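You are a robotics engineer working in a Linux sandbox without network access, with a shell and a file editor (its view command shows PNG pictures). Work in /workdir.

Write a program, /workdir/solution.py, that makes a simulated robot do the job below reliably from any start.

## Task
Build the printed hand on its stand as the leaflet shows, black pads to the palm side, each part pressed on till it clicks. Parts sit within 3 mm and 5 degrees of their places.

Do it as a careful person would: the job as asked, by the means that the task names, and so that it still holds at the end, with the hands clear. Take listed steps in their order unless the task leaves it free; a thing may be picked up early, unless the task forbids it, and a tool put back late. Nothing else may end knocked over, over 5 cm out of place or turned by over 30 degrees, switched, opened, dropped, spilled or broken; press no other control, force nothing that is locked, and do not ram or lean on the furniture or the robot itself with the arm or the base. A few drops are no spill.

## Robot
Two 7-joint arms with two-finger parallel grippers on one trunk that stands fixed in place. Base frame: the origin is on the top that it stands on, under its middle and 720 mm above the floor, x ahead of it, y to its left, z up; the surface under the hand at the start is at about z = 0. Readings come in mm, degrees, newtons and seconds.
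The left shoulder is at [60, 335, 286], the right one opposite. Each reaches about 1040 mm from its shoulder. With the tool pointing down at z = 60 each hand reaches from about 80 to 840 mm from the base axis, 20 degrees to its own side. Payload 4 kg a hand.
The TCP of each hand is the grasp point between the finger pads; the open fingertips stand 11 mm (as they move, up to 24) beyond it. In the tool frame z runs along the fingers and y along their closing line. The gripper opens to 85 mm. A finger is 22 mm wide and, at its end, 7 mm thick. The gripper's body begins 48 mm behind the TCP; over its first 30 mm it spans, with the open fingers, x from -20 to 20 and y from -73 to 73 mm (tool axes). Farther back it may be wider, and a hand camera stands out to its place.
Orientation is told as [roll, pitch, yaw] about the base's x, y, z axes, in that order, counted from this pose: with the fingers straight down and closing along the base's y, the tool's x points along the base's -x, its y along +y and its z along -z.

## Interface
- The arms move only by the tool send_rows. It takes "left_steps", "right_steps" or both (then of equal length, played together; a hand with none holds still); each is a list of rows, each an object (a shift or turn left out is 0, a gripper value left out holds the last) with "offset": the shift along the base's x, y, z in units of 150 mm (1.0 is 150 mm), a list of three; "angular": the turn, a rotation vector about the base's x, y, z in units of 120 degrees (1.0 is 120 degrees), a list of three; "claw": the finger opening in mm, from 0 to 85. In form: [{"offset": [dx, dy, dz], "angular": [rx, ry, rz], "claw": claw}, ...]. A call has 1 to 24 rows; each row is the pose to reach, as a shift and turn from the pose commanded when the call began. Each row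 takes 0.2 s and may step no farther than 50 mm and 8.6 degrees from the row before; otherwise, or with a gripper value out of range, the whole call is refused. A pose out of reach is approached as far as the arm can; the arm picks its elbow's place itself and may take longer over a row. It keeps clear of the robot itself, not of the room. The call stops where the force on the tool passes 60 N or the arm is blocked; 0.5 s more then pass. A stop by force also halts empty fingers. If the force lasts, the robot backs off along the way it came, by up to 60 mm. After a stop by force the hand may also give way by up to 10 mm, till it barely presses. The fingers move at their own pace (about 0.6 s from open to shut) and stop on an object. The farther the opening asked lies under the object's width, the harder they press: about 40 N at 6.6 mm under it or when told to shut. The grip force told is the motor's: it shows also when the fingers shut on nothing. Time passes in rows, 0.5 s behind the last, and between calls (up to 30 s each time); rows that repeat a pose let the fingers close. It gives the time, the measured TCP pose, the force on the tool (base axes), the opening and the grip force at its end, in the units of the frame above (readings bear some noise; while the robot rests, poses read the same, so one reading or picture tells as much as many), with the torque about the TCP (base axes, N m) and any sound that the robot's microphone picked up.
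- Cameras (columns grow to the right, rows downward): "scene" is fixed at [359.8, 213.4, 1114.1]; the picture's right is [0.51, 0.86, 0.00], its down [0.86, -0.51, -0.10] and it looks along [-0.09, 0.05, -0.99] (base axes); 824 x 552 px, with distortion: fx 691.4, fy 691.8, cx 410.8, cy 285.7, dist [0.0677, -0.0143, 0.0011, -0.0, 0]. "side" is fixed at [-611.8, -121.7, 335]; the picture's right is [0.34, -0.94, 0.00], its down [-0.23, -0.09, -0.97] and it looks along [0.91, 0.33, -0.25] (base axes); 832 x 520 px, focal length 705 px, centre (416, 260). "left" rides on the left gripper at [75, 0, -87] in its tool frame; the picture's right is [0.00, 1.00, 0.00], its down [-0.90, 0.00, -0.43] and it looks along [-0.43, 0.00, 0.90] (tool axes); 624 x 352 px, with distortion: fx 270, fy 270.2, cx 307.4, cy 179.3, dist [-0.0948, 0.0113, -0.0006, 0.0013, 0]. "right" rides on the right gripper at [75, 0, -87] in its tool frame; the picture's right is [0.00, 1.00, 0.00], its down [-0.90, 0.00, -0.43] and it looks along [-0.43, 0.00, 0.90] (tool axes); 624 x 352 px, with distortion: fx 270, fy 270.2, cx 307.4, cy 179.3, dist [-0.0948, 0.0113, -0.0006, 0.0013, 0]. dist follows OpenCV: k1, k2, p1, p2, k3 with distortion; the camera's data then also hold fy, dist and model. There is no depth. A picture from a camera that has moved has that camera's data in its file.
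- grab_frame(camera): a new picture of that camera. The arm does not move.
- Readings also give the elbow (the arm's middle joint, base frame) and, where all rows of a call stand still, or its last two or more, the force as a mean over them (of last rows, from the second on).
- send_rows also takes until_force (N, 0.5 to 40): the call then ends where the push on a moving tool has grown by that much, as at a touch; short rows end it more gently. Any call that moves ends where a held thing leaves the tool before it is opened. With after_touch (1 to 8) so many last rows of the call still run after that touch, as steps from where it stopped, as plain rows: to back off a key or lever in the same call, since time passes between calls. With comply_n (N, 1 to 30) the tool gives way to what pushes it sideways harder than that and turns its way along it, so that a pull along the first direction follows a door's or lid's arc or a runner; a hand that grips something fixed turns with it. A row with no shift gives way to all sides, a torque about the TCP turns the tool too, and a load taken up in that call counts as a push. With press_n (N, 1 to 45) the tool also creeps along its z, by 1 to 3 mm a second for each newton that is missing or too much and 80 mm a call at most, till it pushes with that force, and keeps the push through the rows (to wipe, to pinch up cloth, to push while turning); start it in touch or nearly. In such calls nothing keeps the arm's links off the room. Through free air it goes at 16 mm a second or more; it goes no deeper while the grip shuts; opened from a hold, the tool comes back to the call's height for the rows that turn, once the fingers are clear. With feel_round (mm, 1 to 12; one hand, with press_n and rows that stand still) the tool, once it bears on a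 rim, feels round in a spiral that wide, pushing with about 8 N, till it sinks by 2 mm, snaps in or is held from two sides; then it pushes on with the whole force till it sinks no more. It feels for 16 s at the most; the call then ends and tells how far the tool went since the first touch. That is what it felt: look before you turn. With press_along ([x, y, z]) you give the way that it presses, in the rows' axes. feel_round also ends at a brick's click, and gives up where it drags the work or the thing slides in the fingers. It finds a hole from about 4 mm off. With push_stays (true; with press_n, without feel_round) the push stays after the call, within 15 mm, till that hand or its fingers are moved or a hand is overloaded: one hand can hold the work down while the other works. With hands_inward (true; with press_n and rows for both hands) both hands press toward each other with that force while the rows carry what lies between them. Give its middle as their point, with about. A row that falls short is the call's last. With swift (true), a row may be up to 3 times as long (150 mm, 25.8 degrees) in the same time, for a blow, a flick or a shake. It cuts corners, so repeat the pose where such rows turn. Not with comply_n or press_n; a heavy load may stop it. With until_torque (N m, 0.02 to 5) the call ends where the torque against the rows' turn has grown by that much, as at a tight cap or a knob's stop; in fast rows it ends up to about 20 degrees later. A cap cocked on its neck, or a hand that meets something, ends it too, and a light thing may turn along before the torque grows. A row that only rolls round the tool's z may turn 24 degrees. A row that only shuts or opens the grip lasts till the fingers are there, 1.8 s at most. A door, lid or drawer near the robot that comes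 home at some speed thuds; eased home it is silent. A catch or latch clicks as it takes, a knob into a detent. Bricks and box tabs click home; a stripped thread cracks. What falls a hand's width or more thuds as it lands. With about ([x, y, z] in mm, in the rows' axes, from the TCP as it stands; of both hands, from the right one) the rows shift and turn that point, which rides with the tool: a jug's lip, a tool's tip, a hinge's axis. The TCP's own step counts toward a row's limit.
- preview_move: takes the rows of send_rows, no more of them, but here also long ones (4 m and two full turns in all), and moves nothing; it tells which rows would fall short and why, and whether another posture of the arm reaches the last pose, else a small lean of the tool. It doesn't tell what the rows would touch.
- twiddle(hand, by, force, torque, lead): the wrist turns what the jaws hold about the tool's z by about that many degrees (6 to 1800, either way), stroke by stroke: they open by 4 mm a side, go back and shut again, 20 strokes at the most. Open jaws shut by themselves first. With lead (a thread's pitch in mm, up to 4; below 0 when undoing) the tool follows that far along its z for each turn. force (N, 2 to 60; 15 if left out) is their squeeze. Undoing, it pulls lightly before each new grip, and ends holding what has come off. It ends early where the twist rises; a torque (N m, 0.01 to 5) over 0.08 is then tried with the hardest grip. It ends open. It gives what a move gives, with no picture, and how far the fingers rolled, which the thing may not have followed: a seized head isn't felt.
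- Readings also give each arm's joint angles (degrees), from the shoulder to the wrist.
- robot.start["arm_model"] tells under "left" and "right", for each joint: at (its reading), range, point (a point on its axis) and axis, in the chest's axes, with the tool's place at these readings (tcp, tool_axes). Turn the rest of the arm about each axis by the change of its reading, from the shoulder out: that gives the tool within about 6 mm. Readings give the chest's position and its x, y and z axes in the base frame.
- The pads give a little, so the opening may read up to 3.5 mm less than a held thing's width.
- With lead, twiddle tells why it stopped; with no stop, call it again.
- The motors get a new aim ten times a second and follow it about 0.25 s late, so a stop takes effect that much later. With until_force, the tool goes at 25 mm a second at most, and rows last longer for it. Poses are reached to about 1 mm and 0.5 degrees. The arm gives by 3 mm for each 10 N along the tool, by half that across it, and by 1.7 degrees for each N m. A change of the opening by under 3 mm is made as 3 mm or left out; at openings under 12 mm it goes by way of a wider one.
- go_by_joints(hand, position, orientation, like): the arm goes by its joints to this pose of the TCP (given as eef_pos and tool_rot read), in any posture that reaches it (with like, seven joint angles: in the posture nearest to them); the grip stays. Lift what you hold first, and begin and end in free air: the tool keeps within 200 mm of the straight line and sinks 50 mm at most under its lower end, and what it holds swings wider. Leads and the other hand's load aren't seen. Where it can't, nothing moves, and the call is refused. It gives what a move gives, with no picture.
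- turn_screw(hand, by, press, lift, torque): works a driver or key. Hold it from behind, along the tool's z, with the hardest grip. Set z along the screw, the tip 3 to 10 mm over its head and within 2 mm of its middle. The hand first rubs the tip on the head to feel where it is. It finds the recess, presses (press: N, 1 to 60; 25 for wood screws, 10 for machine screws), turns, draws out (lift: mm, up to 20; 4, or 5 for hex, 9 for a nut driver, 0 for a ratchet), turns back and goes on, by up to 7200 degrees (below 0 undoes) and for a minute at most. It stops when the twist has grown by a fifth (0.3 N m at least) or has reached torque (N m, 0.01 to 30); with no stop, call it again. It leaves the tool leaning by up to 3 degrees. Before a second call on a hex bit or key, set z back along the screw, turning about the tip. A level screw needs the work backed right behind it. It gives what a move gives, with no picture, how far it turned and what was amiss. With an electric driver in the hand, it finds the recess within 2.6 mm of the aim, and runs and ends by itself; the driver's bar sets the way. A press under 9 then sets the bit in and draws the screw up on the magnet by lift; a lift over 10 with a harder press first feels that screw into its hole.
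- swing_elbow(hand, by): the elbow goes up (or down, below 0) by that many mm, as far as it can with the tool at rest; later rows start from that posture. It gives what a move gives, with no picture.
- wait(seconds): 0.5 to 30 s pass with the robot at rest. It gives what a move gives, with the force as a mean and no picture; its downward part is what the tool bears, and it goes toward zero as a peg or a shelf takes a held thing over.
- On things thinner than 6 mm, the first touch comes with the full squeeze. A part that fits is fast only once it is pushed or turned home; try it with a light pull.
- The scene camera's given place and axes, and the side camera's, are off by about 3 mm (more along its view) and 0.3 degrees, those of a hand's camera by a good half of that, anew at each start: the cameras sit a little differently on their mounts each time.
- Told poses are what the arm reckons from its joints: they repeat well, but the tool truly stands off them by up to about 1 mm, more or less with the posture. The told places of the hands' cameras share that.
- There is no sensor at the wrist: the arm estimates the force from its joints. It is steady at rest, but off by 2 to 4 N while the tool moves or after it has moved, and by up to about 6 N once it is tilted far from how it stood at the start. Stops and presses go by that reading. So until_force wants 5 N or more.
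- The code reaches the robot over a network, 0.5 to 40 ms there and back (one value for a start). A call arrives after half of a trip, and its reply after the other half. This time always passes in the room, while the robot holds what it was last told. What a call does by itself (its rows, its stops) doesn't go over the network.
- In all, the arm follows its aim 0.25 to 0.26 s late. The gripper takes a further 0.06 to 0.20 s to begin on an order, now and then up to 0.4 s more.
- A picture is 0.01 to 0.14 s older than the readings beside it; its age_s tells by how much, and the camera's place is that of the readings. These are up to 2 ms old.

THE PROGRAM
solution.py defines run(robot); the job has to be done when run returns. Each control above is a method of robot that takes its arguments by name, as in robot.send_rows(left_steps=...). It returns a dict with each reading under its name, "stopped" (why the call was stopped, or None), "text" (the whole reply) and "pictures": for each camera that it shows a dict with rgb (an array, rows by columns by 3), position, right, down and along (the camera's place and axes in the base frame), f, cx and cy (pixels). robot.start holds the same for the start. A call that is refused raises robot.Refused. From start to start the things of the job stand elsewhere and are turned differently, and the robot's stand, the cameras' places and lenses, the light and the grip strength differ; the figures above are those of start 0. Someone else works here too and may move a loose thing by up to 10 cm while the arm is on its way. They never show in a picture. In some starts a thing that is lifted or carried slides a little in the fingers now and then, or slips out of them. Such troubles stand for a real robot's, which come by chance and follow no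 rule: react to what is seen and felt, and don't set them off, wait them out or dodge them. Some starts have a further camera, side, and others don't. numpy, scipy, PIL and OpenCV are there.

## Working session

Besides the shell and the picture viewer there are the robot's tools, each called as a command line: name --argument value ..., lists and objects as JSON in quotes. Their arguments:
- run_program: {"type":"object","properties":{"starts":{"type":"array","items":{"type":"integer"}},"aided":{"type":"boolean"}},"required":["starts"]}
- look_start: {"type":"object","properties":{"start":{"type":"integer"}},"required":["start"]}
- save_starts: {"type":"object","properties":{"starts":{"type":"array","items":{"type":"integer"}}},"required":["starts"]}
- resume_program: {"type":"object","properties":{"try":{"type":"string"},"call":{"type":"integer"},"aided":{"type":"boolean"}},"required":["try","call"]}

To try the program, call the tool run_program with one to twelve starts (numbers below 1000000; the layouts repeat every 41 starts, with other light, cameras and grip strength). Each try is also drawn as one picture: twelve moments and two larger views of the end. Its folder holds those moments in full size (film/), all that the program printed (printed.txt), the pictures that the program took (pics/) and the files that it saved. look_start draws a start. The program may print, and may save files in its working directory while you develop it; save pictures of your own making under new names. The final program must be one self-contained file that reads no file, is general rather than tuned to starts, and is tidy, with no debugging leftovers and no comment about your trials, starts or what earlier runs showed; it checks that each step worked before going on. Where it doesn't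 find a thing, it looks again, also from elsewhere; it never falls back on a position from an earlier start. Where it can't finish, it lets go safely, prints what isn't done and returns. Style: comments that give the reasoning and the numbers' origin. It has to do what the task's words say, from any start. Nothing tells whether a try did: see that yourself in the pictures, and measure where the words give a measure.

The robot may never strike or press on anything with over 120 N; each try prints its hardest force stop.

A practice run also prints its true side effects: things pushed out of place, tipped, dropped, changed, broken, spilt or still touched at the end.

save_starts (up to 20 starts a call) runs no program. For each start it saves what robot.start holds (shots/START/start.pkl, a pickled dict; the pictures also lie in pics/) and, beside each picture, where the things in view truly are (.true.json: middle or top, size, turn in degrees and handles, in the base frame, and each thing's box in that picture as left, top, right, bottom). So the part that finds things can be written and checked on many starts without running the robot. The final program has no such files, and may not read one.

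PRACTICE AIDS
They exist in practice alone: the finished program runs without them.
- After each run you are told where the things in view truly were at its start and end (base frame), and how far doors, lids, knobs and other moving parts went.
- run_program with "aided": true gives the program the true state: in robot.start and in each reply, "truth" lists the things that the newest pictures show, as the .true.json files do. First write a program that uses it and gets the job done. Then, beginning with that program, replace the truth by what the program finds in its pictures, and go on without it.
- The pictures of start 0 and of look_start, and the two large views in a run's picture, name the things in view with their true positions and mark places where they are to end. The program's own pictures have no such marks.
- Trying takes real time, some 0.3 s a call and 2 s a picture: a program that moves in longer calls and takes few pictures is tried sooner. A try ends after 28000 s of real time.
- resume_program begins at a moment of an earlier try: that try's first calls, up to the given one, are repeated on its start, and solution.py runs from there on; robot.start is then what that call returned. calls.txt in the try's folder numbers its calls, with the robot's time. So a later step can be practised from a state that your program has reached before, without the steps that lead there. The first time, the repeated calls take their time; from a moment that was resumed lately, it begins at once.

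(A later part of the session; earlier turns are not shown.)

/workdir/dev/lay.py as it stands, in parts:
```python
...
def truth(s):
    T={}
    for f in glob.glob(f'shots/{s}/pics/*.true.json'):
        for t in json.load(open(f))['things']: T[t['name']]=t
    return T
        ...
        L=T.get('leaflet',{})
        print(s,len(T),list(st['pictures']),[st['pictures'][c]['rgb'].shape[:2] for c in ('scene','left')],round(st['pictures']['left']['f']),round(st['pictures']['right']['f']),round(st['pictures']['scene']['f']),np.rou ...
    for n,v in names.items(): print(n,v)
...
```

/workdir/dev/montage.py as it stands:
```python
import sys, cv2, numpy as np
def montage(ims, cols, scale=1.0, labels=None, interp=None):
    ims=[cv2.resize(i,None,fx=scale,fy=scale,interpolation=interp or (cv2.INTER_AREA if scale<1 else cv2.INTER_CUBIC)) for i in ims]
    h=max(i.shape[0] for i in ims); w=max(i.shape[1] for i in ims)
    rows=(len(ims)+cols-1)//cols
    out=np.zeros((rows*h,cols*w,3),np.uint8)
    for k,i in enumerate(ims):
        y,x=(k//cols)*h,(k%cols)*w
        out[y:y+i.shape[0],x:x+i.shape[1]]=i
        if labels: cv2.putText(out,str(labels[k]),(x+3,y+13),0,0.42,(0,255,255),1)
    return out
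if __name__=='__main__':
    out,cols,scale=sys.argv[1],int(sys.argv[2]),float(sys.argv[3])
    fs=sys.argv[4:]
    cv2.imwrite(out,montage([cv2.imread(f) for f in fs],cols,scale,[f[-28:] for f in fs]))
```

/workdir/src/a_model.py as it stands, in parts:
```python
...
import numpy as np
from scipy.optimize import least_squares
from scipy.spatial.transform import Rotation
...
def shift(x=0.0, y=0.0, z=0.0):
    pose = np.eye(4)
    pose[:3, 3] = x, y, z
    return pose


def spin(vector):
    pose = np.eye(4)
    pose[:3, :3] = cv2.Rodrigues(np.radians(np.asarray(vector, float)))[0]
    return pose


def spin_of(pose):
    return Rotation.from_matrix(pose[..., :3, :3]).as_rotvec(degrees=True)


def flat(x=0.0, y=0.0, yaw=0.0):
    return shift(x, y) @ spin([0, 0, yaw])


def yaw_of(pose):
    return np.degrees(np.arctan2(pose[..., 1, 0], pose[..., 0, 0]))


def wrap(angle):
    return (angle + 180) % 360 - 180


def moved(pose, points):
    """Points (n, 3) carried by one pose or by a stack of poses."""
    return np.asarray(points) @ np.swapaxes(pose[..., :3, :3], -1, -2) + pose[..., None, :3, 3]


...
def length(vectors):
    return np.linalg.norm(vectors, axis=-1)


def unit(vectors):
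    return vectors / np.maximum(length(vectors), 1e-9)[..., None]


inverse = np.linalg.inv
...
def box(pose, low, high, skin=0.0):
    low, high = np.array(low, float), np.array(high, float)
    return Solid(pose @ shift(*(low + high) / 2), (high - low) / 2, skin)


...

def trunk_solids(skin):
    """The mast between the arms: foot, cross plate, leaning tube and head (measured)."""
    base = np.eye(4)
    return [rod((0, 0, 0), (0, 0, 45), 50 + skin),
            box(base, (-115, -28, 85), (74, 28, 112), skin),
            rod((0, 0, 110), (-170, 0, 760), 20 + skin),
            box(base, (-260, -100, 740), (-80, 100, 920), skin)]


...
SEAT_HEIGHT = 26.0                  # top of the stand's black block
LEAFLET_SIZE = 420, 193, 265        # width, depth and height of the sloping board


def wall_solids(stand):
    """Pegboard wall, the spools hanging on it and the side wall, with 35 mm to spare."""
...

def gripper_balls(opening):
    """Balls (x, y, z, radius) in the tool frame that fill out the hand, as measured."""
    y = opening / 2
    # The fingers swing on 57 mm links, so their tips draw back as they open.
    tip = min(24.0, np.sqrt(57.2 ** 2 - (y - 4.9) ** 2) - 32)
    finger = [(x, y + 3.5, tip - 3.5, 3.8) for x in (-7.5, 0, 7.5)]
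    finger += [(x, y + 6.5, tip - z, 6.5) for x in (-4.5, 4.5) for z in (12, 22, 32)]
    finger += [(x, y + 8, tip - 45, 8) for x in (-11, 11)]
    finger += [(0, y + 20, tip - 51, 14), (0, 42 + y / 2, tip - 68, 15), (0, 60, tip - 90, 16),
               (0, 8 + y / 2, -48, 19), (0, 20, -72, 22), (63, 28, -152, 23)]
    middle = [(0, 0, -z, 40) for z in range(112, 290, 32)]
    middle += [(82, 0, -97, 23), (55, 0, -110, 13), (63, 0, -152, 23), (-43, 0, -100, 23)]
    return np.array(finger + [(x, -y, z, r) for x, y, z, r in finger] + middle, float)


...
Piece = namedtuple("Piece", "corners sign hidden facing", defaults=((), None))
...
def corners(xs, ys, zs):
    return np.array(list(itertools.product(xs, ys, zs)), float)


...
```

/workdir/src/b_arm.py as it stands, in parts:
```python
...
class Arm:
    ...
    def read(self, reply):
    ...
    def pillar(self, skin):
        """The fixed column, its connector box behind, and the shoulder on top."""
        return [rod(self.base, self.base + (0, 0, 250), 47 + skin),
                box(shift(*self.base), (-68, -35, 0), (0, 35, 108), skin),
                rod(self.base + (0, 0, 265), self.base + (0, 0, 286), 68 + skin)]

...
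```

View /workdir/v/m.png

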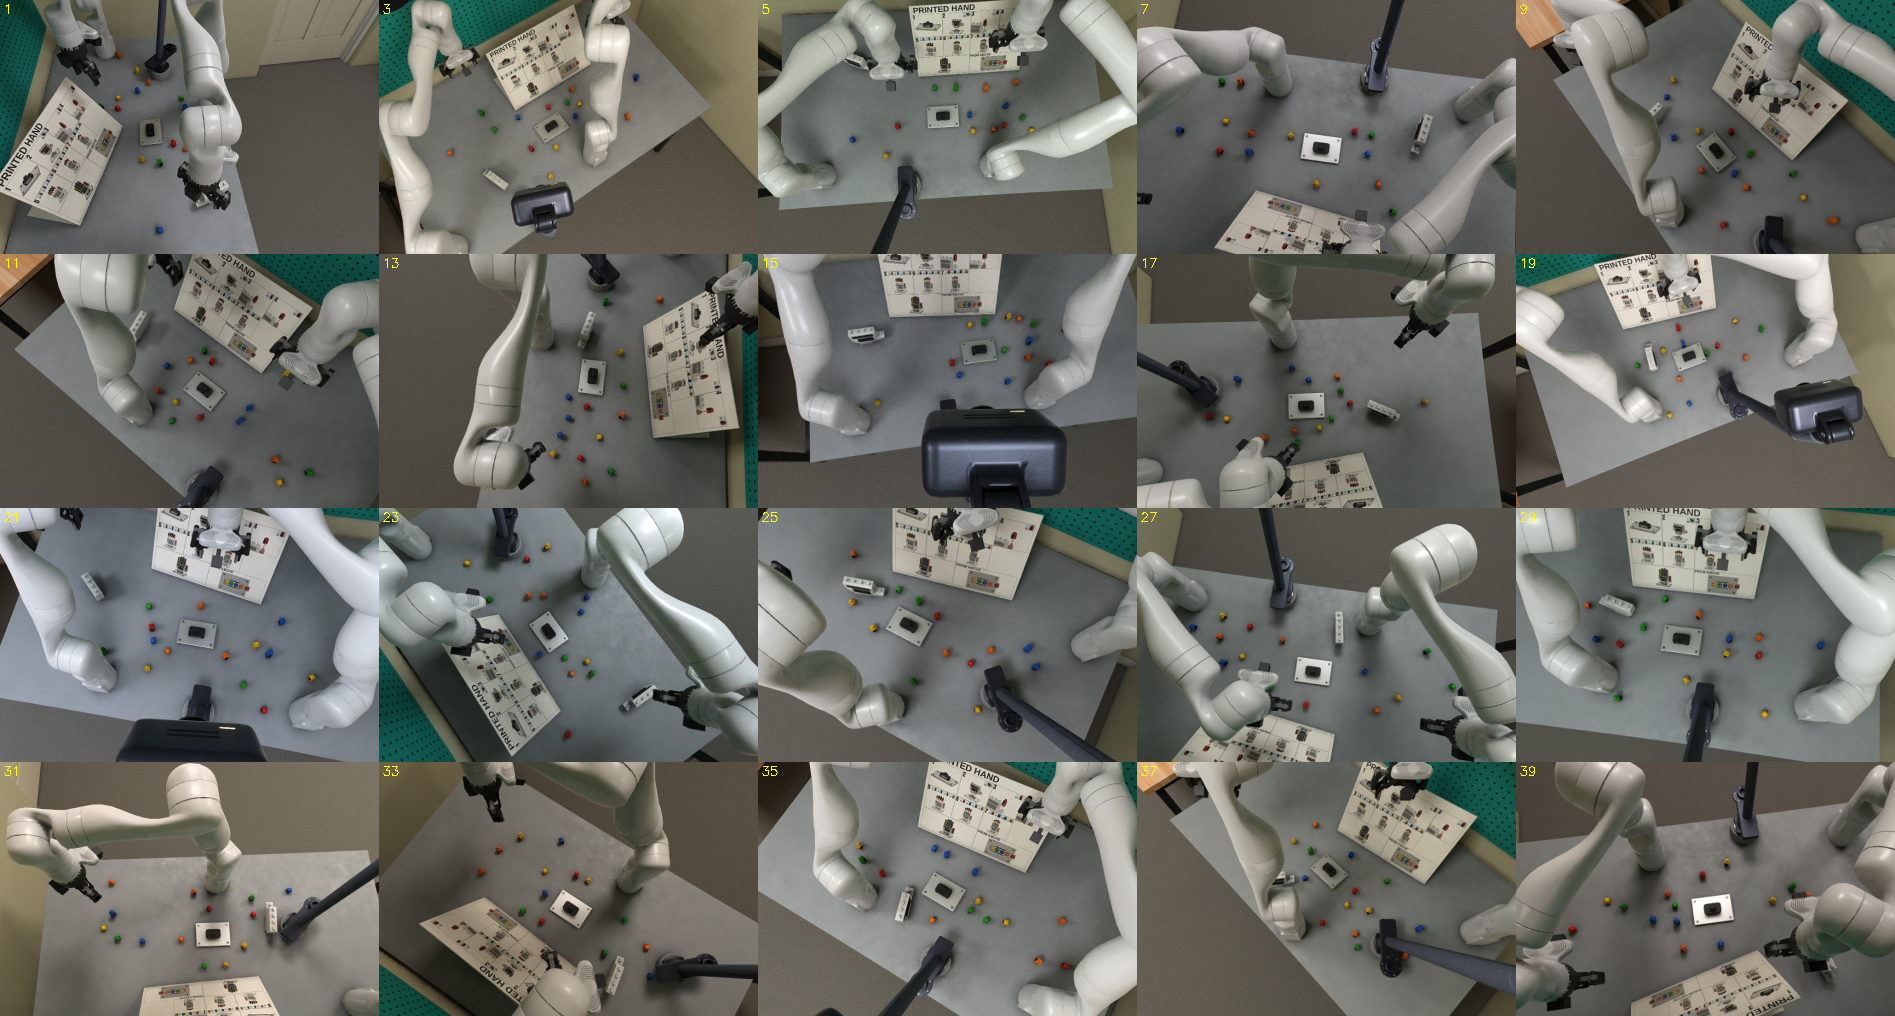

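```bash
cd /workdir && python - <<'E'
s=open('src/a_model.py').read()
i=s.index('def trunk_solids')
s=s[:i]+'''def screened(points, eye, solids):
    """Which of the points have a solid between them and the eye."""
    if not solids:
        return np.zeros(len(points), bool)
    backs = inverse(np.array([solid.pose for solid in solids]))
    half = np.array([solid.half + solid.skin for solid in solids])[:, None]
    start = moved(backs, [eye])
    way = moved(backs, points) - start + 1e-9
    near, far = (-half - start) / way, (half - start) / way
    enter, leave = np.minimum(near, far).max(2), np.maximum(near, far).min(2)
    return ((enter < leave) & (enter < 1) & (enter > 0)).any(0)


'''+s[i:]
s=s.replace('''def gripper_balls(opening):
    """Balls (x, y, z, radius) in the tool frame that fill out the hand, as measured."""
    y = opening / 2
    # The fingers swing on 57 mm links, so their tips draw back as they open.
    tip = min(24.0, np.sqrt(57.2 ** 2 - (y - 4.9) ** 2) - 32)
''','''def finger_reach(opening):
    """The fingers swing on 57 mm links, so their tips draw back as they open."""
    return min(24.0, np.sqrt(57.2 ** 2 - (opening / 2 - 4.9) ** 2) - 32)


def finger_solids(tool, opening):
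    """The fingers and their links, as they stand in their own camera's way."""
    y, tip = opening / 2, finger_reach(opening)
    solids = []
    for side in (tool, tool @ spin([0, 0, 180])):
        solids += [box(side, (-12, y - 1, tip - 50), (12, y + 14, tip + 1)),
                   box(side @ shift(0, y, tip - 36) @ spin([30, 0, 0]), (-20, -3, -60), (20, 30, 0)),
                   box(side, (-20, 10, -70), (20, 60, tip - 50))]
    return solids


def gripper_balls(opening):
    """Balls (x, y, z, radius) in the tool frame that fill out the hand, as measured."""
    y, tip = opening / 2, finger_reach(opening)
''')
open('src/a_model.py','w').write(s)
E
cat > src/c_sight.py <<'E'
# ---------------------------------------------------------------------- sight

# Each colour's hue once the bench is balanced to grey, and how far off it may be seen.
HUES = {"red": (3, 14), "orange": (22, 13), "yellow": (44, 15), "green": (116, 32),
        "blue": (221, 28)}


class View:
    """A picture, its camera, and the moving things (blinds) that stood in its way."""

    def __init__(self, picture, blinds=(), arm=None):
        self.blinds, self.arm = list(blinds), arm
        self.told = np.eye(4)
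        self.told[:3] = np.transpose([picture[k] for k in ("right", "down", "along", "position")])
        self.focal = np.array([picture["f"], picture.get("fy", picture["f"])], float)
        self.centre = np.array([picture["cx"], picture["cy"]], float)
        self.dist = np.array(picture.get("dist", np.zeros(5)), float)
        rgb = np.asarray(picture["rgb"], np.float32)
        some = rgb[::4, ::4].reshape(-1, 3) + 1
        some = some[some.mean(1) >= np.percentile(some.mean(1), 35)]
        # Most of any picture is grey bench or white robot, which tells the colour cast.
        self.rgb = cv2.GaussianBlur(rgb / np.median(some / some.mean(1)[:, None], 0), (0, 0), 0.7)
        self.size = np.array(rgb.shape[1::-1])
        self.channels = {}

    @property
    def pose(self):
        return self.told @ self.arm.mount if self.arm else self.told

    def channel(self, colour):
        """How much of that colour each pixel has. It mixes linearly, so blur moves no edge."""
        if colour not in self.channels:
            if colour in HUES:
                hue, saturation, value = cv2.split(cv2.cvtColor(self.rgb, cv2.COLOR_RGB2HSV))
                near = np.clip((HUES[colour][1] - np.abs(wrap(hue - HUES[colour][0]))) / 6, 0, 1)
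                self.channels[colour] = saturation * value * near
            else:
                self.channels[colour] = self.rgb.min(2)
        return self.channels[colour]

    def pixels(self, points, pose=None):
        """Where points in the base frame show, for the camera as it stood or at `pose`."""
        seen = moved(inverse(self.pose if pose is None else pose), points)
        x, y = np.moveaxis(seen[..., :2] / np.maximum(seen[..., 2:], 1), -1, 0)
        k1, k2, p1, p2, k3 = self.dist
        r = np.minimum(x * x + y * y, 2.6)      # the lens model only holds inside the picture
        gain = 1 + r * (k1 + r * (k2 + r * k3)) + np.clip(2 * (p1 * y + p2 * x), -0.1, 0.1)
        return np.stack([x * gain + p2 * r, y * gain + p1 * r], -1) * self.focal + self.centre

    def on_level(self, pixel, z):
        """The point at that height that shows at the pixel."""
        plain = ((np.array(pixel, float) - self.centre) / self.focal)[None, None]
        way = self.pose[:3, :3] @ np.r_[cv2.undistortPoints(plain, np.eye(3), self.dist).ravel(), 1]
        return self.pose[:3, 3] + way * (z - self.pose[2, 3]) / min(way[2], -1e-3)

    def scale(self, point):
        """Pixels to the mm at that point."""
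        return self.focal[0] / max((point - self.pose[:3, 3]) @ self.pose[:3, 2], 1)

    def frames(self, pixels):
        return ((pixels > 3) & (pixels < self.size - 4)).all(-1)

    def shows(self, points, solids=()):
        return (self.frames(self.pixels(points))
                & ~screened(points, self.pose[:3, 3], self.blinds + list(solids)))


def sample(image, pixels):
    return map_coordinates(image, np.moveaxis(pixels[..., ::-1], -1, 0), order=1, mode="nearest")


def hull(pixels):
    """The indices of a convex outline, closed, and the outward normals of its sides."""
    loop = cv2.convexHull(pixels.astype(np.float32), returnPoints=False).ravel()
    loop = np.r_[loop, loop[0]]
    return loop, unit(np.diff(pixels[loop], axis=0))[:, ::-1] * (1, -1)


def faces(piece, pose, eye):
    towards = moved(inverse(pose), [eye])[0] - piece.corners.mean(0)
    return piece.facing is None or unit(towards) @ piece.facing[:3] > piece.facing[3]


def rim(view, camera, pieces, pose):
    """Points along a thing's outlines in a view, the outward normals there, and the signs."""
    points, normals, signs = [np.zeros((0, 3))], [np.zeros((0, 2))], [np.zeros(0)]
    for piece in pieces:
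        if not faces(piece, pose, camera[:3, 3]):
            continue
        pixels = view.pixels(moved(pose, piece.corners), camera)
        loop, outward = hull(pixels)
        run = np.r_[0, np.cumsum(length(np.diff(pixels[loop], axis=0)))]
        at = np.arange(1, run[-1], max(2, run[-1] / 160))
        along = np.transpose([np.interp(at, run, axis) for axis in piece.corners[loop].T])
        spots = view.pixels(moved(pose, along), camera)
        keep = np.ones(len(at), bool)
        for other in piece.hidden:
            if faces(other, pose, camera[:3, 3]):
                cover = view.pixels(moved(pose, other.corners), camera)
                edge, out = hull(cover)
                keep &= ((spots[:, None] - cover[edge[1:]]) * out).sum(2).max(1) > 2
        points.append(along[keep])
        normals.append(outward[np.searchsorted(run, at[keep]) - 1])
        signs.append(np.full(keep.sum(), piece.sign))
    return np.vstack(points), np.vstack(normals), np.concatenate(signs)


def edges(image, pixels, normals, signs, reach):
    """How far along each normal the picture has its edge, and whether it has one at all."""
    steps = np.arange(-np.ceil(reach) - 1.5, np.ceil(reach) + 1.6, 0.5)
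    profile = sample(image, pixels[:, None] + steps[:, None] * normals[:, None])
    drop = profile[:, :-4] + profile[:, 1:-3] - profile[:, 3:-1] - profile[:, 4:]
    drop = np.where(signs[:, None] == 0, np.abs(drop), signs[:, None] * drop) / 3
    before, here, after = drop[:, :-2], drop[:, 1:-1], drop[:, 2:]
    steps = steps[3:-3]
    peaks = here * (here >= before) * (here > after) * np.exp(-(steps / reach) ** 2)
    best = np.arange(len(pixels)), peaks.argmax(1)
    bend = np.minimum(before[best] - 2 * here[best] + after[best], -1e-6)
    offsets = steps[best[1]] + np.clip(0.25 * (before[best] - after[best]) / bend, -0.25, 0.25)
    return offsets, peaks[best] > 1.6       # grey levels a pixel; the grain gives under one


def nudge(change):
    return shift(*change[:3]) @ spin(change[3:6])


Fit = namedtuple("Fit", "pose mount found missed")      # the last two count outline points


def fit(views, colour, pieces, pose, spread, reaches, solids=(), mount_spread=(0,) * 6):
    """Moves a thing's outlines onto the edges in the views.

    The spreads tell how far the thing (along and about its own axes) and the camera on its
    mount may well be off; each round looks for edges within the next of `reaches` pixels.
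    """
    spread = np.r_[spread, mount_spread].astype(float)
    change, steps = np.zeros(12), np.eye(12)[spread > 0] * 0.01

    def placed(change):
        return pose @ nudge((change * spread)[:6]), nudge((change * spread)[6:])

    for reach in reaches:
        matches, looked = [], 0
        thing, mount = placed(change)
        for view in views:
            points, normals, signs = rim(view, view.pose @ mount, pieces, thing)
            pixels = view.pixels(moved(thing, points), view.pose @ mount)
            offsets, found = edges(view.channel(colour), pixels, normals, signs, reach)
            shown = view.shows(moved(thing, points), solids)
            looked, keep = looked + shown.sum(), shown & found
            matches.append((view, points[keep], normals[keep],
                            (pixels + offsets[:, None] * normals)[keep]))

        def gaps(change):
            thing, mount = placed(change)
            return np.concatenate(
                [((view.pixels(moved(thing, points), view.pose @ mount) - edge) * normals).sum(1)
                 for view, points, normals, edge in matches])

        gap, step = gaps(change), np.zeros(len(steps))
        slopes = np.transpose([(gaps(change + little) - gap) * 100 for little in steps])
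        for _ in range(4):
            # Wrong edges get little weight. Neighbouring points err together, so each one
            # counts as good to a whole pixel only.
            weighted = slopes.T / (1 + ((gap + slopes @ step) / (0.35 * reach)) ** 2)
            step = -np.linalg.solve(weighted @ slopes + np.eye(len(steps)),
                                    weighted @ gap + change[spread > 0])
        change[spread > 0] += step
    found = int((np.abs(gap + slopes @ step) < 1.2).sum())
    return Fit(*placed(change), found, int(looked) - found)


def likenesses(view, z, pattern, area, solids=()):
    """The places on the level z that look most like pattern(x, y), with their correlations.

    `area` holds the corners of the ground to search. The pattern's yaw is found modulo 180.
    """
    grain, half = 2.5, 32
    low, high = area.min(0)[:2] - half * grain, area.max(0)[:2] + half * grain
    x, y = np.meshgrid(*(np.arange(a, b, grain) for a, b in zip(low, high)))
    ground = np.dstack([x, y, np.full_like(x, z)])
    image = np.log(sample(view.channel("white"), view.pixels(ground)) + 15)
    ground = ground[half:-half, half:-half]
    few = ground[::6, ::6]
    shown = view.shows(few.reshape(-1, 3), solids).reshape(few.shape[:2]).astype(np.uint8)
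    shown = cv2.resize(shown, ground.shape[1::-1], interpolation=cv2.INTER_NEAREST)
    # A little grain keeps the bare bench's faint shading from counting as a likeness.
    image[::2] += 0.12
    patch = np.dstack(np.meshgrid(*[np.arange(-half, half + 1) * grain] * 2, [0]))
    yaws = np.arange(-180, 0, 6)
    scores = np.array([cv2.matchTemplate(
        image, cv2.GaussianBlur(pattern(*np.abs(moved(flat(yaw=-yaw), patch)).T[:2]).T
                                .astype(np.float32), (0, 0), 1), cv2.TM_CCOEFF_NORMED)
        for yaw in yaws])
    best = scores.max(0) * shown
    peaks = np.argwhere((best == cv2.dilate(best, np.ones((17, 17)))) & (best > 0.1))
    found = [(best[j, i], flat(*ground[j, i, :2], yaws[scores[:, j, i].argmax()])) for j, i in peaks]
    return sorted(found, key=lambda each: -each[0])


def find_stand(view):
    """The stand is a black block on a pale plate, somewhere before the robot."""
    found = likenesses(view, 12, lambda x, y: 0.5 * (x < 65) * (y < 45) - 1.7 * (x < 30) * (y < 19),
                       corners((60, 700), (-650, 650), [0]), trunk_solids(0))
    return found[0][1] if found and found[0][0] > 0.62 else None


def find_leaflet(views, stand, solids):
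    """The leaflet is a white board behind the stand: brighter inside its rim than outside."""
    tries = stand @ np.array([flat(*place) for place in itertools.product(
        range(-220, 221, 11), range(160, 361, 9), range(-27, 28, 3))])
    along = np.linspace(-0.9, 0.9, 9)
    border = np.array([side for k in along for side in ((k, -1, 0), (k, 1, 0), (-1, k, 0), (1, k, 0))])
    outward = 8 * np.trunc(border)
    scores = 0
    for view in views:
        inner, outer = (view.pixels(moved(tries @ BOARD, border * BOARD_HALF + way * outward))
                        for way in (-1, 1))
        image = np.log(view.channel("white") + 15)
        step = np.clip(sample(image, inner) - sample(image, outer) - 0.08, -0.1, 0.2)
        scores = scores + (step * view.frames(inner) * view.frames(outer)).sum(1)
    pieces = [Piece(moved(BOARD, corners((-1, 1), (-1, 1), [0]) * BOARD_HALF), 1)]
    best = fit(views, "white", pieces, tries[scores.argmax()], (15, 15, 0, 0, 0, 4), (8, 5, 3), solids)
    return best
E
cat > dev/build.py <<'E'
import sys,glob,os
os.chdir('/workdir')
def text(): return '\n\n'.join(open(f).read().rstrip('\n')+'\n' for f in sorted(glob.glob('src/*.py')))
if __name__=='__main__':
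    t=text()
    for extra in sys.argv[1:]: t+='\n\n'+open(f'dev/{extra}.py').read()
    open('solution.py','w').write(t); compile(t,'solution.py','exec'); print(t.count('\n'),'lines')
E
cat > dev/sol.py <<'E'
import sys,glob,json,pickle,time
sys.path.insert(0,'/workdir/dev')
for _f in sorted(glob.glob('/workdir/src/*.py')): exec(compile(open(_f).read(),_f,'exec'))
from montage import montage
from lay import truth
np.set_printoptions(suppress=True,precision=2,linewidth=190)
def start(s): return pickle.load(open(f'/workdir/shots/{s}/start.pkl','rb'))
def xyyaw(p): return np.r_[p[:2,3],yaw_of(p)]
def six(p): return np.r_[p[:3,3],spin_of(p)]
def overlay(view,items,centre=None,size=None,zoom=1):
    im=np.clip(view.rgb[...,::-1],0,255).astype(np.uint8); o=np.zeros(2)
    if centre is not None:
        c=view.pixels([centre])[0]; o=np.round(c)-size//2
        im=cv2.warpAffine(im,np.float32([[1,0,-o[0]],[0,1,-o[1]]]),(size,size))
    im=cv2.resize(im,None,fx=zoom,fy=zoom,interpolation=cv2.INTER_CUBIC)
    for pieces,pose,col in items:
        pts,n,sg=rim(view,view.pose,pieces,pose)
        if not len(pts): continue
        P=moved(pose,pts)
        for p,ok in zip((view.pixels(P)-o+.5)*zoom-.5,view.shows(P)):
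            x,y=np.round(p).astype(int)
            if ok and 0<=x<im.shape[1] and 0<=y<im.shape[0]: im[y:y+1+(zoom<2),x:x+1+(zoom<2)]=col
    return im
def show(ims,cols,scale=1,labels=None): cv2.imwrite('/workdir/v/m.png',montage(ims,cols,scale,labels))
E
python - <<'E'
s=open('/workdir/src/a_model.py').read()
s=s.replace("from scipy.optimize import least_squares","from scipy.ndimage import map_coordinates, uniform_filter1d")
s=s.replace('''LEAFLET_SIZE = 420, 193, 265        # width, depth and height of the sloping board
''','''LEAFLET_SIZE = 420, 193, 265        # width, depth and height of the sloping board
BOARD = shift(z=133) @ spin([54, 0, 0])
BOARD_HALF = np.array([210, 162, 0])
''')
open('/workdir/src/a_model.py','w').write(s)
E
cat > dev/t12.py <<'E'
from sol import *
ims=[]
for s in range(41):
    st=start(s); R=type('R',(),dict(start=st)); arms=[Arm(R,h) for h in('left','right')]
    bl=[x for a in arms for x in a.solids(-15)+a.pillar(0)]
    v=View(st['pictures']['scene'],bl); t=time.time(); S=find_stand(View(st['pictures']['scene'])); t1=time.time()-t
    f=find_leaflet([v],S,trunk_solids(0)); L=truth(s)['leaflet']; T=flat(*L['centre'][:2],L['yaw'])
    print(s,xyyaw(S),xyyaw(inverse(T)@f.pose),f[2:],round(t1,1),round(time.time()-t,1),end='\n' if s%2 else ' | ')
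    if s in(1,3,13,23): ims.append(overlay(v,[([Piece(moved(BOARD, corners((-1, 1), (-1, 1), [0]) * BOARD_HALF), 1)],T,(255,0,255))]))
show(ims,2)
E
python dev/t12.py
```

```text
0 [ 292.5  197.5 -132. ] [-53.79  -3.04  -0.09] (39, 19) 0.3 0.8 | 1 [ 290.   197.5 -132. ] [ 7.5   0.48 -0.56] (75, 65) 0.2 0.8
2 [ 272.5 -147.5  -90. ] [-5.61  4.49  0.32] (60, 16) 0.2 0.9 | 3 [ 272.5 -250.   -90. ] [ 3.07 11.68 -0.94] (71, 58) 0.2 0.6
4 [ 272.5 -250.   -90. ] [-1.77  6.15 -0.05] (70, 40) 0.1 0.6 | 5 [ 265. -140.  -90.] [-9.08 -2.13  0.16] (67, 9) 0.1 0.6
6 [270.   57.5 -90. ] [-10.29  -1.57   1.34] (46, 61) 0.2 0.7 | 7 [ 270.  -147.5  -90. ] [ 4.35 -0.03 -0.12] (38, 19) 0.2 0.6
8 [225. 250. -90.] [ -0.85 -36.33  -2.59] (18, 63) 0.2 0.6 | 9 [ 292.5  202.5 -132. ] [-0.5  -5.27 -0.63] (84, 53) 0.2 0.7
10 [222.5 202.5 -90. ] [-2.89  3.38  0.4 ] (71, 9) 0.2 0.6 | 11 [267.5 200.  -90. ] [-0.14 -2.21 -0.37] (70, 44) 0.2 0.6
12 [267.5  47.5 -90. ] [ 0.46 -0.77  0.02] (71, 14) 0.1 0.7 | 13 [ 295. -270.  -42.] [ 0.35  0.29 -0.03] (82, 53) 0.2 0.8
14 [ 295.  200. -132.] [ 0.84 -0.59 -0.33] (85, 60) 0.2 0.8 | 15 [ 277.5 -152.5  -90. ] [-1.58  8.88 -0.2 ] (63, 26) 0.1 0.6
16 [267.5  60.  -90. ] [-12.16  -1.12   0.03] (60, 23) 0.2 0.6 | 17 [ 290.  200. -132.] [-0.53 -4.07  0.21] (46, 2) 0.2 0.7
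18 [270.  247.5 -90. ] [ 5.34  1.18 -0.97] (53, 7) 0.1 0.7 | 19 [222.5 102.5 -90. ] [-7.14  4.46 -0.31] (67, 30) 0.2 0.8
20 [ 275. -150.  -90.] [ 2.75 -2.43 -3.63] (57, 77) 0.2 0.7 | 21 [270.  45. -90.] [ 6.46  2.34 -0.36] (72, 17) 0.1 0.7
22 [ 222.5 -100.   -90. ] [ 9.94  4.3  -0.35] (67, 47) 0.3 0.8 | 23 [ 297.5  197.5 -132. ] [-2.89  2.27 -0.28] (60, 65) 0.2 0.8
24 [ 297.5 -267.5  -42. ] [ 1.67  1.83 -0.28] (72, 31) 0.2 0.9 | 25 [ 305.   197.5 -138. ] [ 1.06  8.5  -0.14] (67, 29) 0.2 0.9
26 [ 230.  125. -138.] [-3.13  4.71  0.62] (87, 46) 0.3 1.0 | 27 [262.5 147.5 -90. ] [  5.27 -12.87  -3.46] (25, 20) 0.2 0.9
28 [222.5 102.5 -90. ] [-121.55   28.02   -6.71] (24, 46) 0.2 0.8 | 29 [220. 100. -90.] [1.27 0.54 0.02] (64, 28) 0.2 0.6
30 [ 220. -105.  -90.] [  3.48 -13.32  -6.43] (27, 76) 0.2 0.6 | 31 [ 220.  -192.5  -42. ] [-2.43  0.69  0.38] (59, 13) 0.1 0.6
32 [282.5 157.5 -90. ] [-17.43  11.44  -0.31] (51, 22) 0.1 0.6 | 33 [ 297.5 -262.5  -48. ] [-119.15  -34.22    0.53] (35, 63) 0.1 0.6
34 [222.5 210.  -90. ] [-15.08   4.18   0.5 ] (61, 34) 0.1 0.6 | 35 [220.  102.5 -90. ] [-6.03  0.93  0.27] (58, 40) 0.1 0.6
36 [ 287.5  200.  -132. ] [ 2.16 -7.25  0.43] (85, 36) 0.1 0.6 | 37 [ 300.  195. -138.] [ 0.33  4.7  -0.52] (82, 47) 0.1 0.6
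38 [ 295.  -202.5  -48. ] [ 9.2   2.49 -1.48] (12, 2) 0.1 0.6 | 39 [ 265.  -152.5  -90. ] [-8.67 -5.74  0.48] (56, 20) 0.1 0.6Traceback (most recent call last):
  File "/workdir/dev/t12.py", line 7, in <module>
    f=find_leaflet([v],S,trunk_solids(0)); L=truth(s)['leaflet']; T=flat(*L['centre'][:2],L['yaw'])
  File "/workdir/src/c_sight.py", line 210, in find_leaflet
    tries = stand @ np.array([flat(*place) for place in itertools.product(
            ~~~~~~^~~~~~~~~~~~~~~~~~~~~~~~~~~~~~~~~~~~~~~~~~~~~~~~~~~~~~~~
        range(-220, 221, 11), range(160, 361, 9), range(-27, 28, 3))])
        ~~~~~~~~~~~~~~~~~~~~~~~~~~~~~~~~~~~~~~~~~~~~~~~~~~~~~~~~~~~~~~
ValueError: matmul: Input operand 0 does not have enough dimensions (has 0, gufunc core with signature (n?,k),(k,m?)->(n?,m?) requires 1)
```

View /workdir/v/m.png

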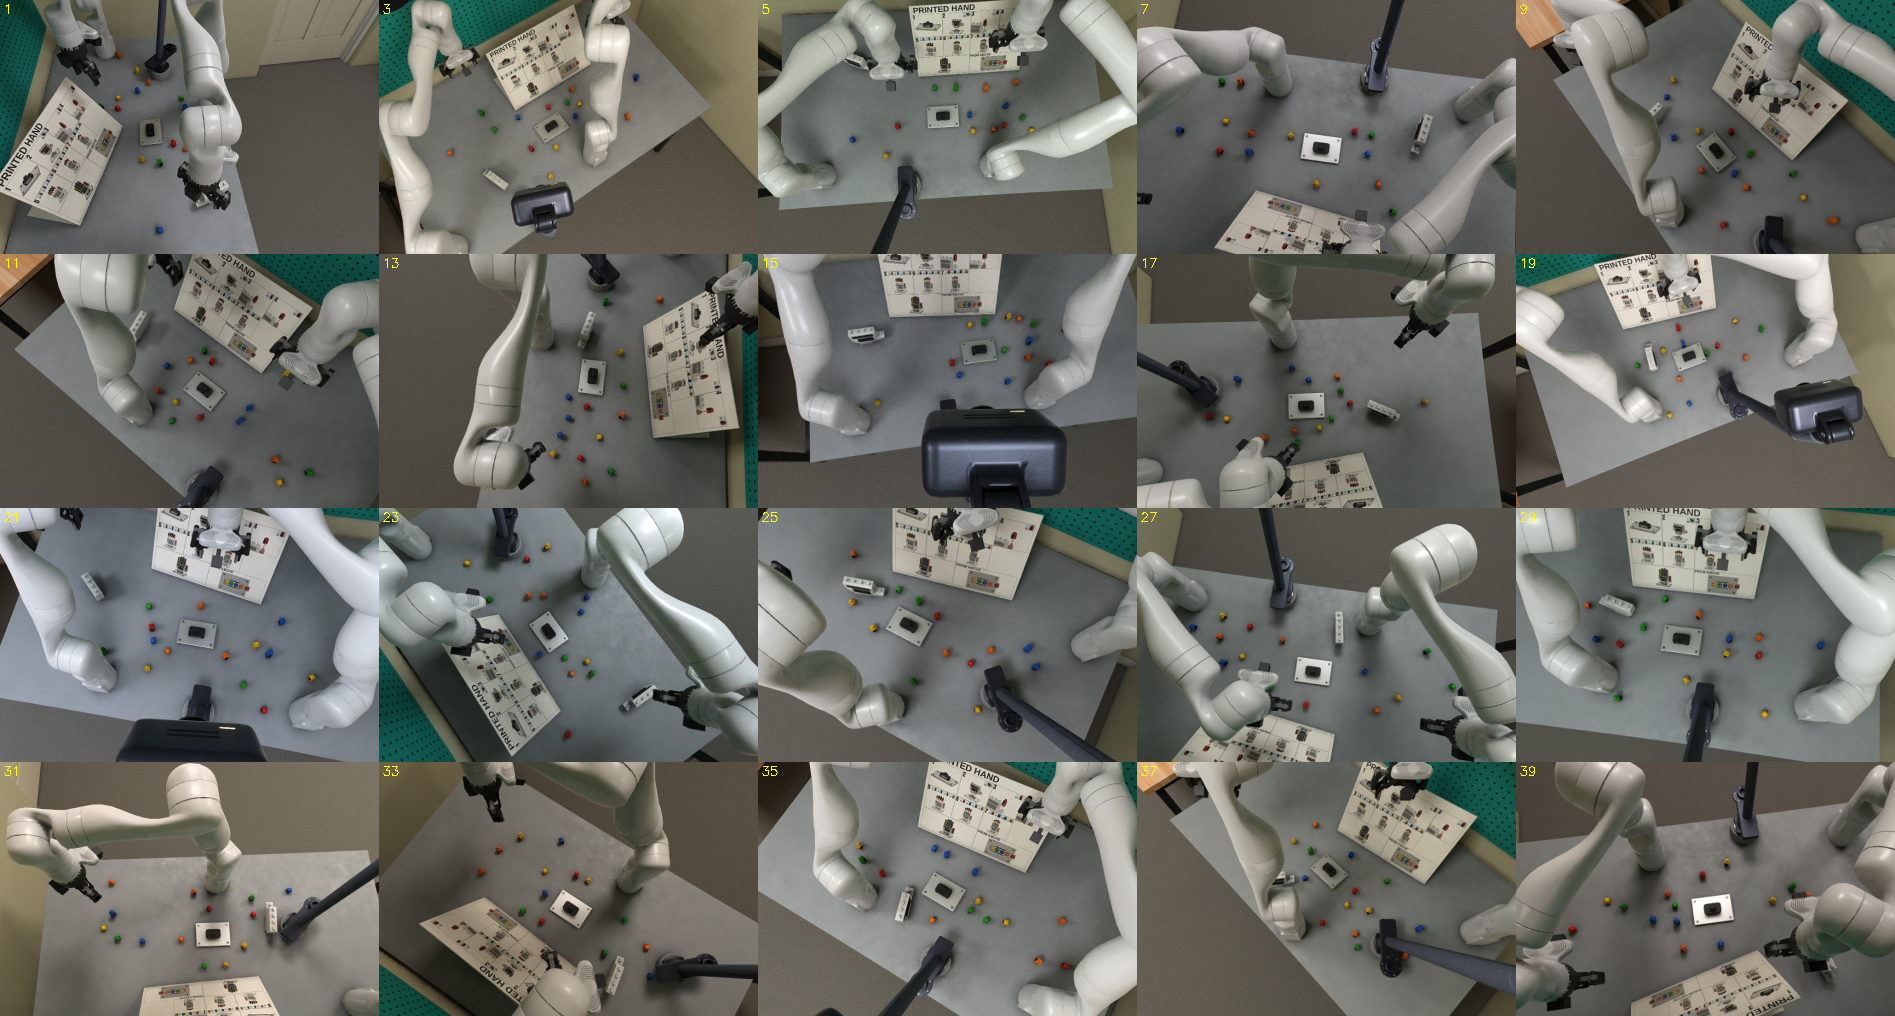

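```bash
cd /workdir && cat > dev/t12.py <<'E'
from sol import *
ims=[]
for s in range(41):
    st=start(s); v=View(st['pictures']['scene'])
    f=likenesses(v, 12, lambda x, y: 0.5 * (x < 65) * (y < 45) - 1.7 * (x < 30) * (y < 19), corners((60, 700), (-650, 650), [0]))
    print(s,np.array([x[0] for x in f[:2]]),v.shows([f[0][1][:3,3]],trunk_solids(0)),end=' ')
    L=truth(s)['leaflet']; T=flat(*L['centre'][:2],L['yaw'])
    if s in(1,3,13,40): ims.append(overlay(v,[([Piece(moved(BOARD, corners((-1, 1), (-1, 1), [0]) * BOARD_HALF), 1)],T,(255,0,255))]+[([Piece(corners(*[(-h-k.skin,h+k.skin) for h in k.half]),1)],k.pose,(0,255,255)) for k in trunk_solids(0)]))
show(ims,2)
E
python dev/t12.py
```

```text
0 [0.78 0.51] [ True] 1 [0.81 0.56] [ True] 2 [0.81 0.64] [ True] 3 [0.8  0.57] [ True] 4 [0.82 0.54] [ True] 5 [0.9  0.57] [ True] 6 [0.88 0.63] [ True] 7 [0.87 0.57] [ True] 8 [0.82 0.58] [ True] 9 [0.73 0.54] [ True] 10 [0.7  0.66] [ True] 11 [0.87 0.61] [ True] 12 [0.84 0.59] [ True] 13 [0.82 0.56] [ True] 14 [0.81 0.63] [ True] 15 [0.82 0.64] [ True] 16 [0.88 0.63] [ True] 17 [0.8  0.59] [ True] 18 [0.84 0.54] [ True] 19 [0.73 0.61] [ True] 20 [0.85 0.59] [ True] 21 [0.85 0.58] [ True] 22 [0.86 0.54] [ True] 23 [0.84 0.49] [ True] 24 [0.82 0.57] [ True] 25 [0.76 0.62] [ True] 26 [0.78 0.61] [ True] 27 [0.88 0.49] [ True] 28 [0.85 0.58] [ True] 29 [0.85 0.57] [ True] 30 [0.86 0.59] [ True] 31 [0.81 0.46] [ True] 32 [0.81 0.61] [ True] 33 [0.8  0.53] [ True] 34 [0.8  0.66] [ True] 35 [0.87 0.6 ] [ True] 36 [0.8  0.59] [ True] 37 [0.8  0.65] [ True] 38 [0.81 0.58] [ True] 39 [0.85 0.57] [ True] 40 [0.81 0.62] [False] 
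```

View /workdir/v/m.png

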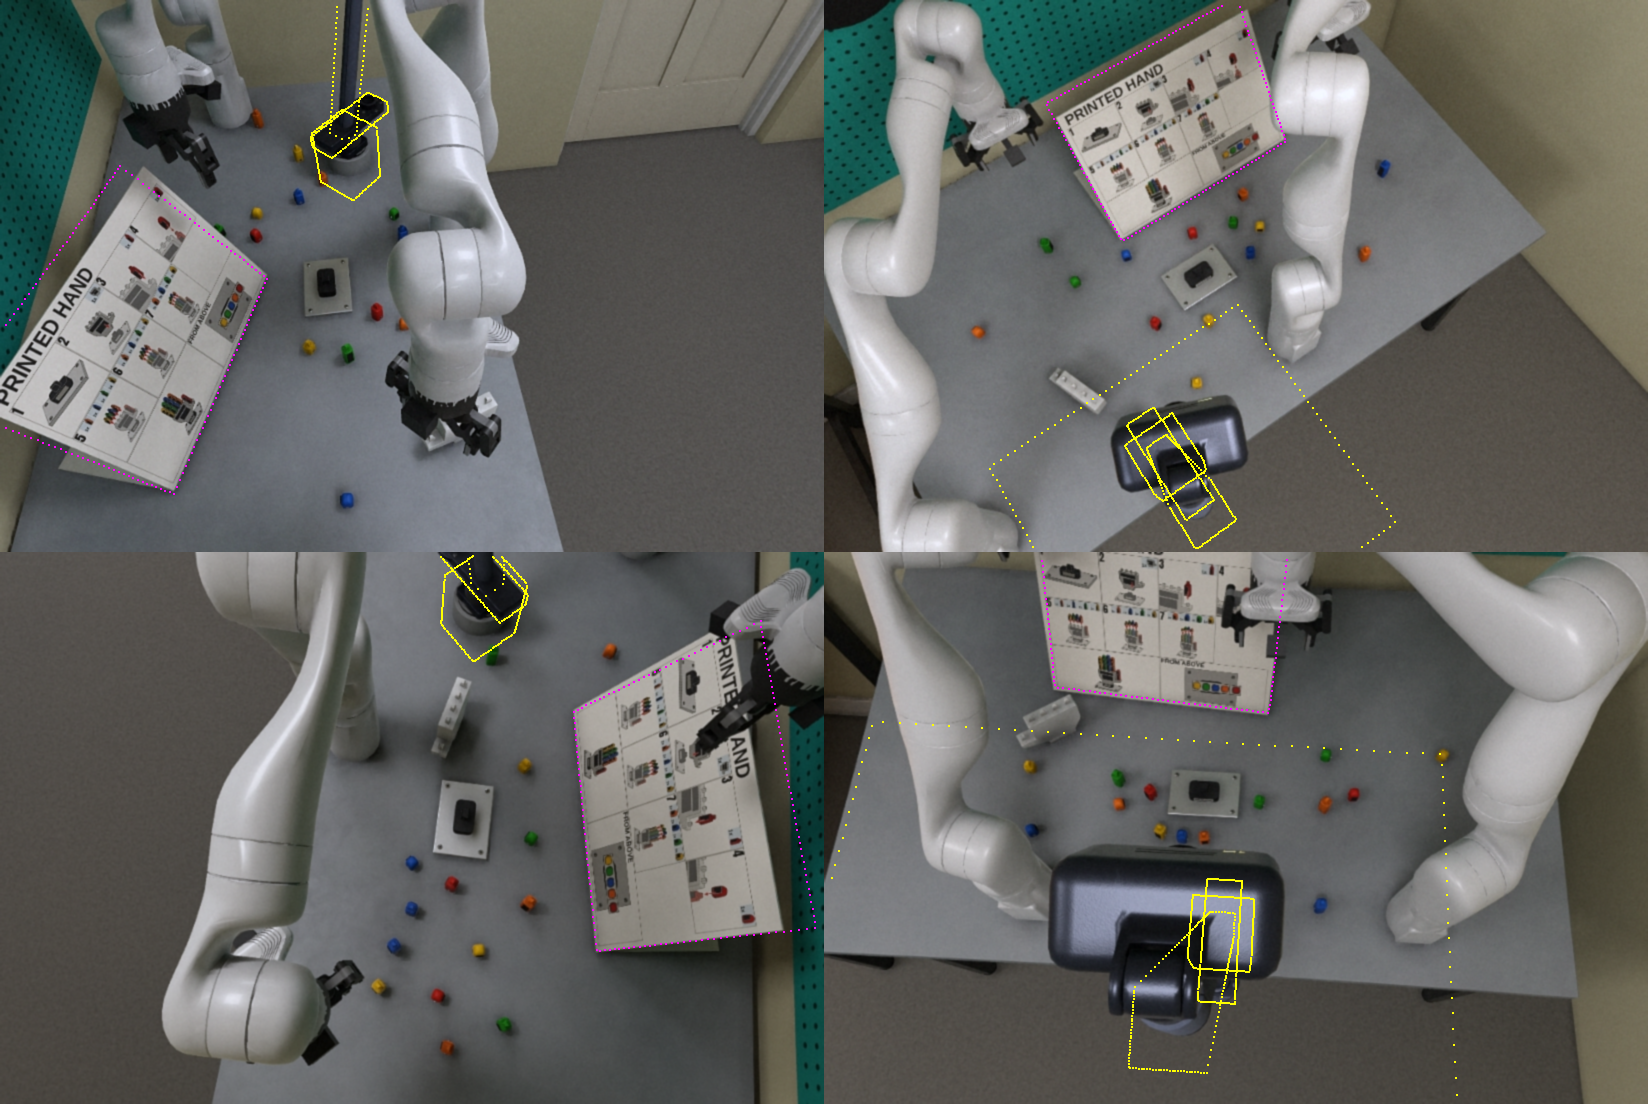

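```bash
cd /workdir && sed -i 's/self.channels\[colour\] = self.rgb.min(2)/self.channels[colour] = self.rgb.mean(2)/' src/c_sight.py && sed -i 's/box(base, (-260, -100, 740), (-80, 100, 920), skin)/box(base, (-205, -55, 760), (-125, 55, 850), skin)/' src/a_model.py && cat > dev/t13.py <<'E'
from sol import *
import copy
views=[]
for s in range(41):
    st=start(s); R=type('R',(),dict(start=st)); arms=[Arm(R,h) for h in('left','right')]
    L=truth(s)['leaflet']; T=inverse(flat(*L['centre'][:2],L['yaw']))
    v=View(st['pictures']['scene'],[k._replace(pose=T@k.pose) for a in arms for k in a.solids(-15)]); v.told=T@v.told; views.append(v)
for h in (146,148.5,151):
    f=fit(views,'white',[Piece(corners((-210,210),(-h,h),[0]),1)],shift(0,-26,133)@spin([62,0,0]),(0,10,10,3,0,0),(10,6,4,3,3))
    print(h,six(f.pose),f[2:])
# stand from close pictures
L=pickle.load(open('runs/005_start2/log.pkl','rb'))
A=type('A',(),dict(mount=np.eye(4)))
V=[View(r['pictures'][c],arm=A) for t,c,r in L if t=='stand']
CAM=np.eye(4); CAM[:3]=np.transpose([[0,1,0],[-.903,0,-.429],[-.429,0,.903],[75,0,-87]])
for v in V: v.blinds=finger_solids(v.told@inverse(CAM),85)
def rr(hx,hy,r,z): return np.array([(sx*(hx-r+r*np.cos(a)),sy*(hy-r+r*np.sin(a)),z) for sx in(1,-1) for sy in(1,-1) for a in np.radians([0,22.5,45,67.5,90])])
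plate=[Piece(corners((-65,65),(-45,45),[6]),1)]
f=fit(V,'white',plate,flat(272,-148,-90),(8,8,1,.3,.3,4),(14,8,4,2,2),mount_spread=(2,2,3,.25,.25,.25)); A.mount=f.mount
print(six(f.pose),six(f.mount),f[2:])
P=plate+[Piece(np.vstack([rr(30,18,9,6),rr(28,17,9,26)]),-1)]
for v in V: v.rgb=255*(v.rgb/255)**.6
show([overlay(v,[(P,f.pose,(255,0,255))],f.pose[:3,3]+[0,0,10],210,3) for v in V],3)
E
python dev/t13.py
```

```text
146 [  0.   -25.2  133.23  61.82   0.     0.  ] (1762, 2644)
148.5 [  0.   -19.62 136.73  59.18   0.     0.  ] (1892, 2371)
151 [  0.   -19.02 135.72  60.03   0.     0.  ] (1909, 2327)
[ 267.76 -149.78    0.79    0.26   -0.24  -90.2 ] [-0.32  2.15 -2.98  0.12  0.19  0.25] (787, 0)
```

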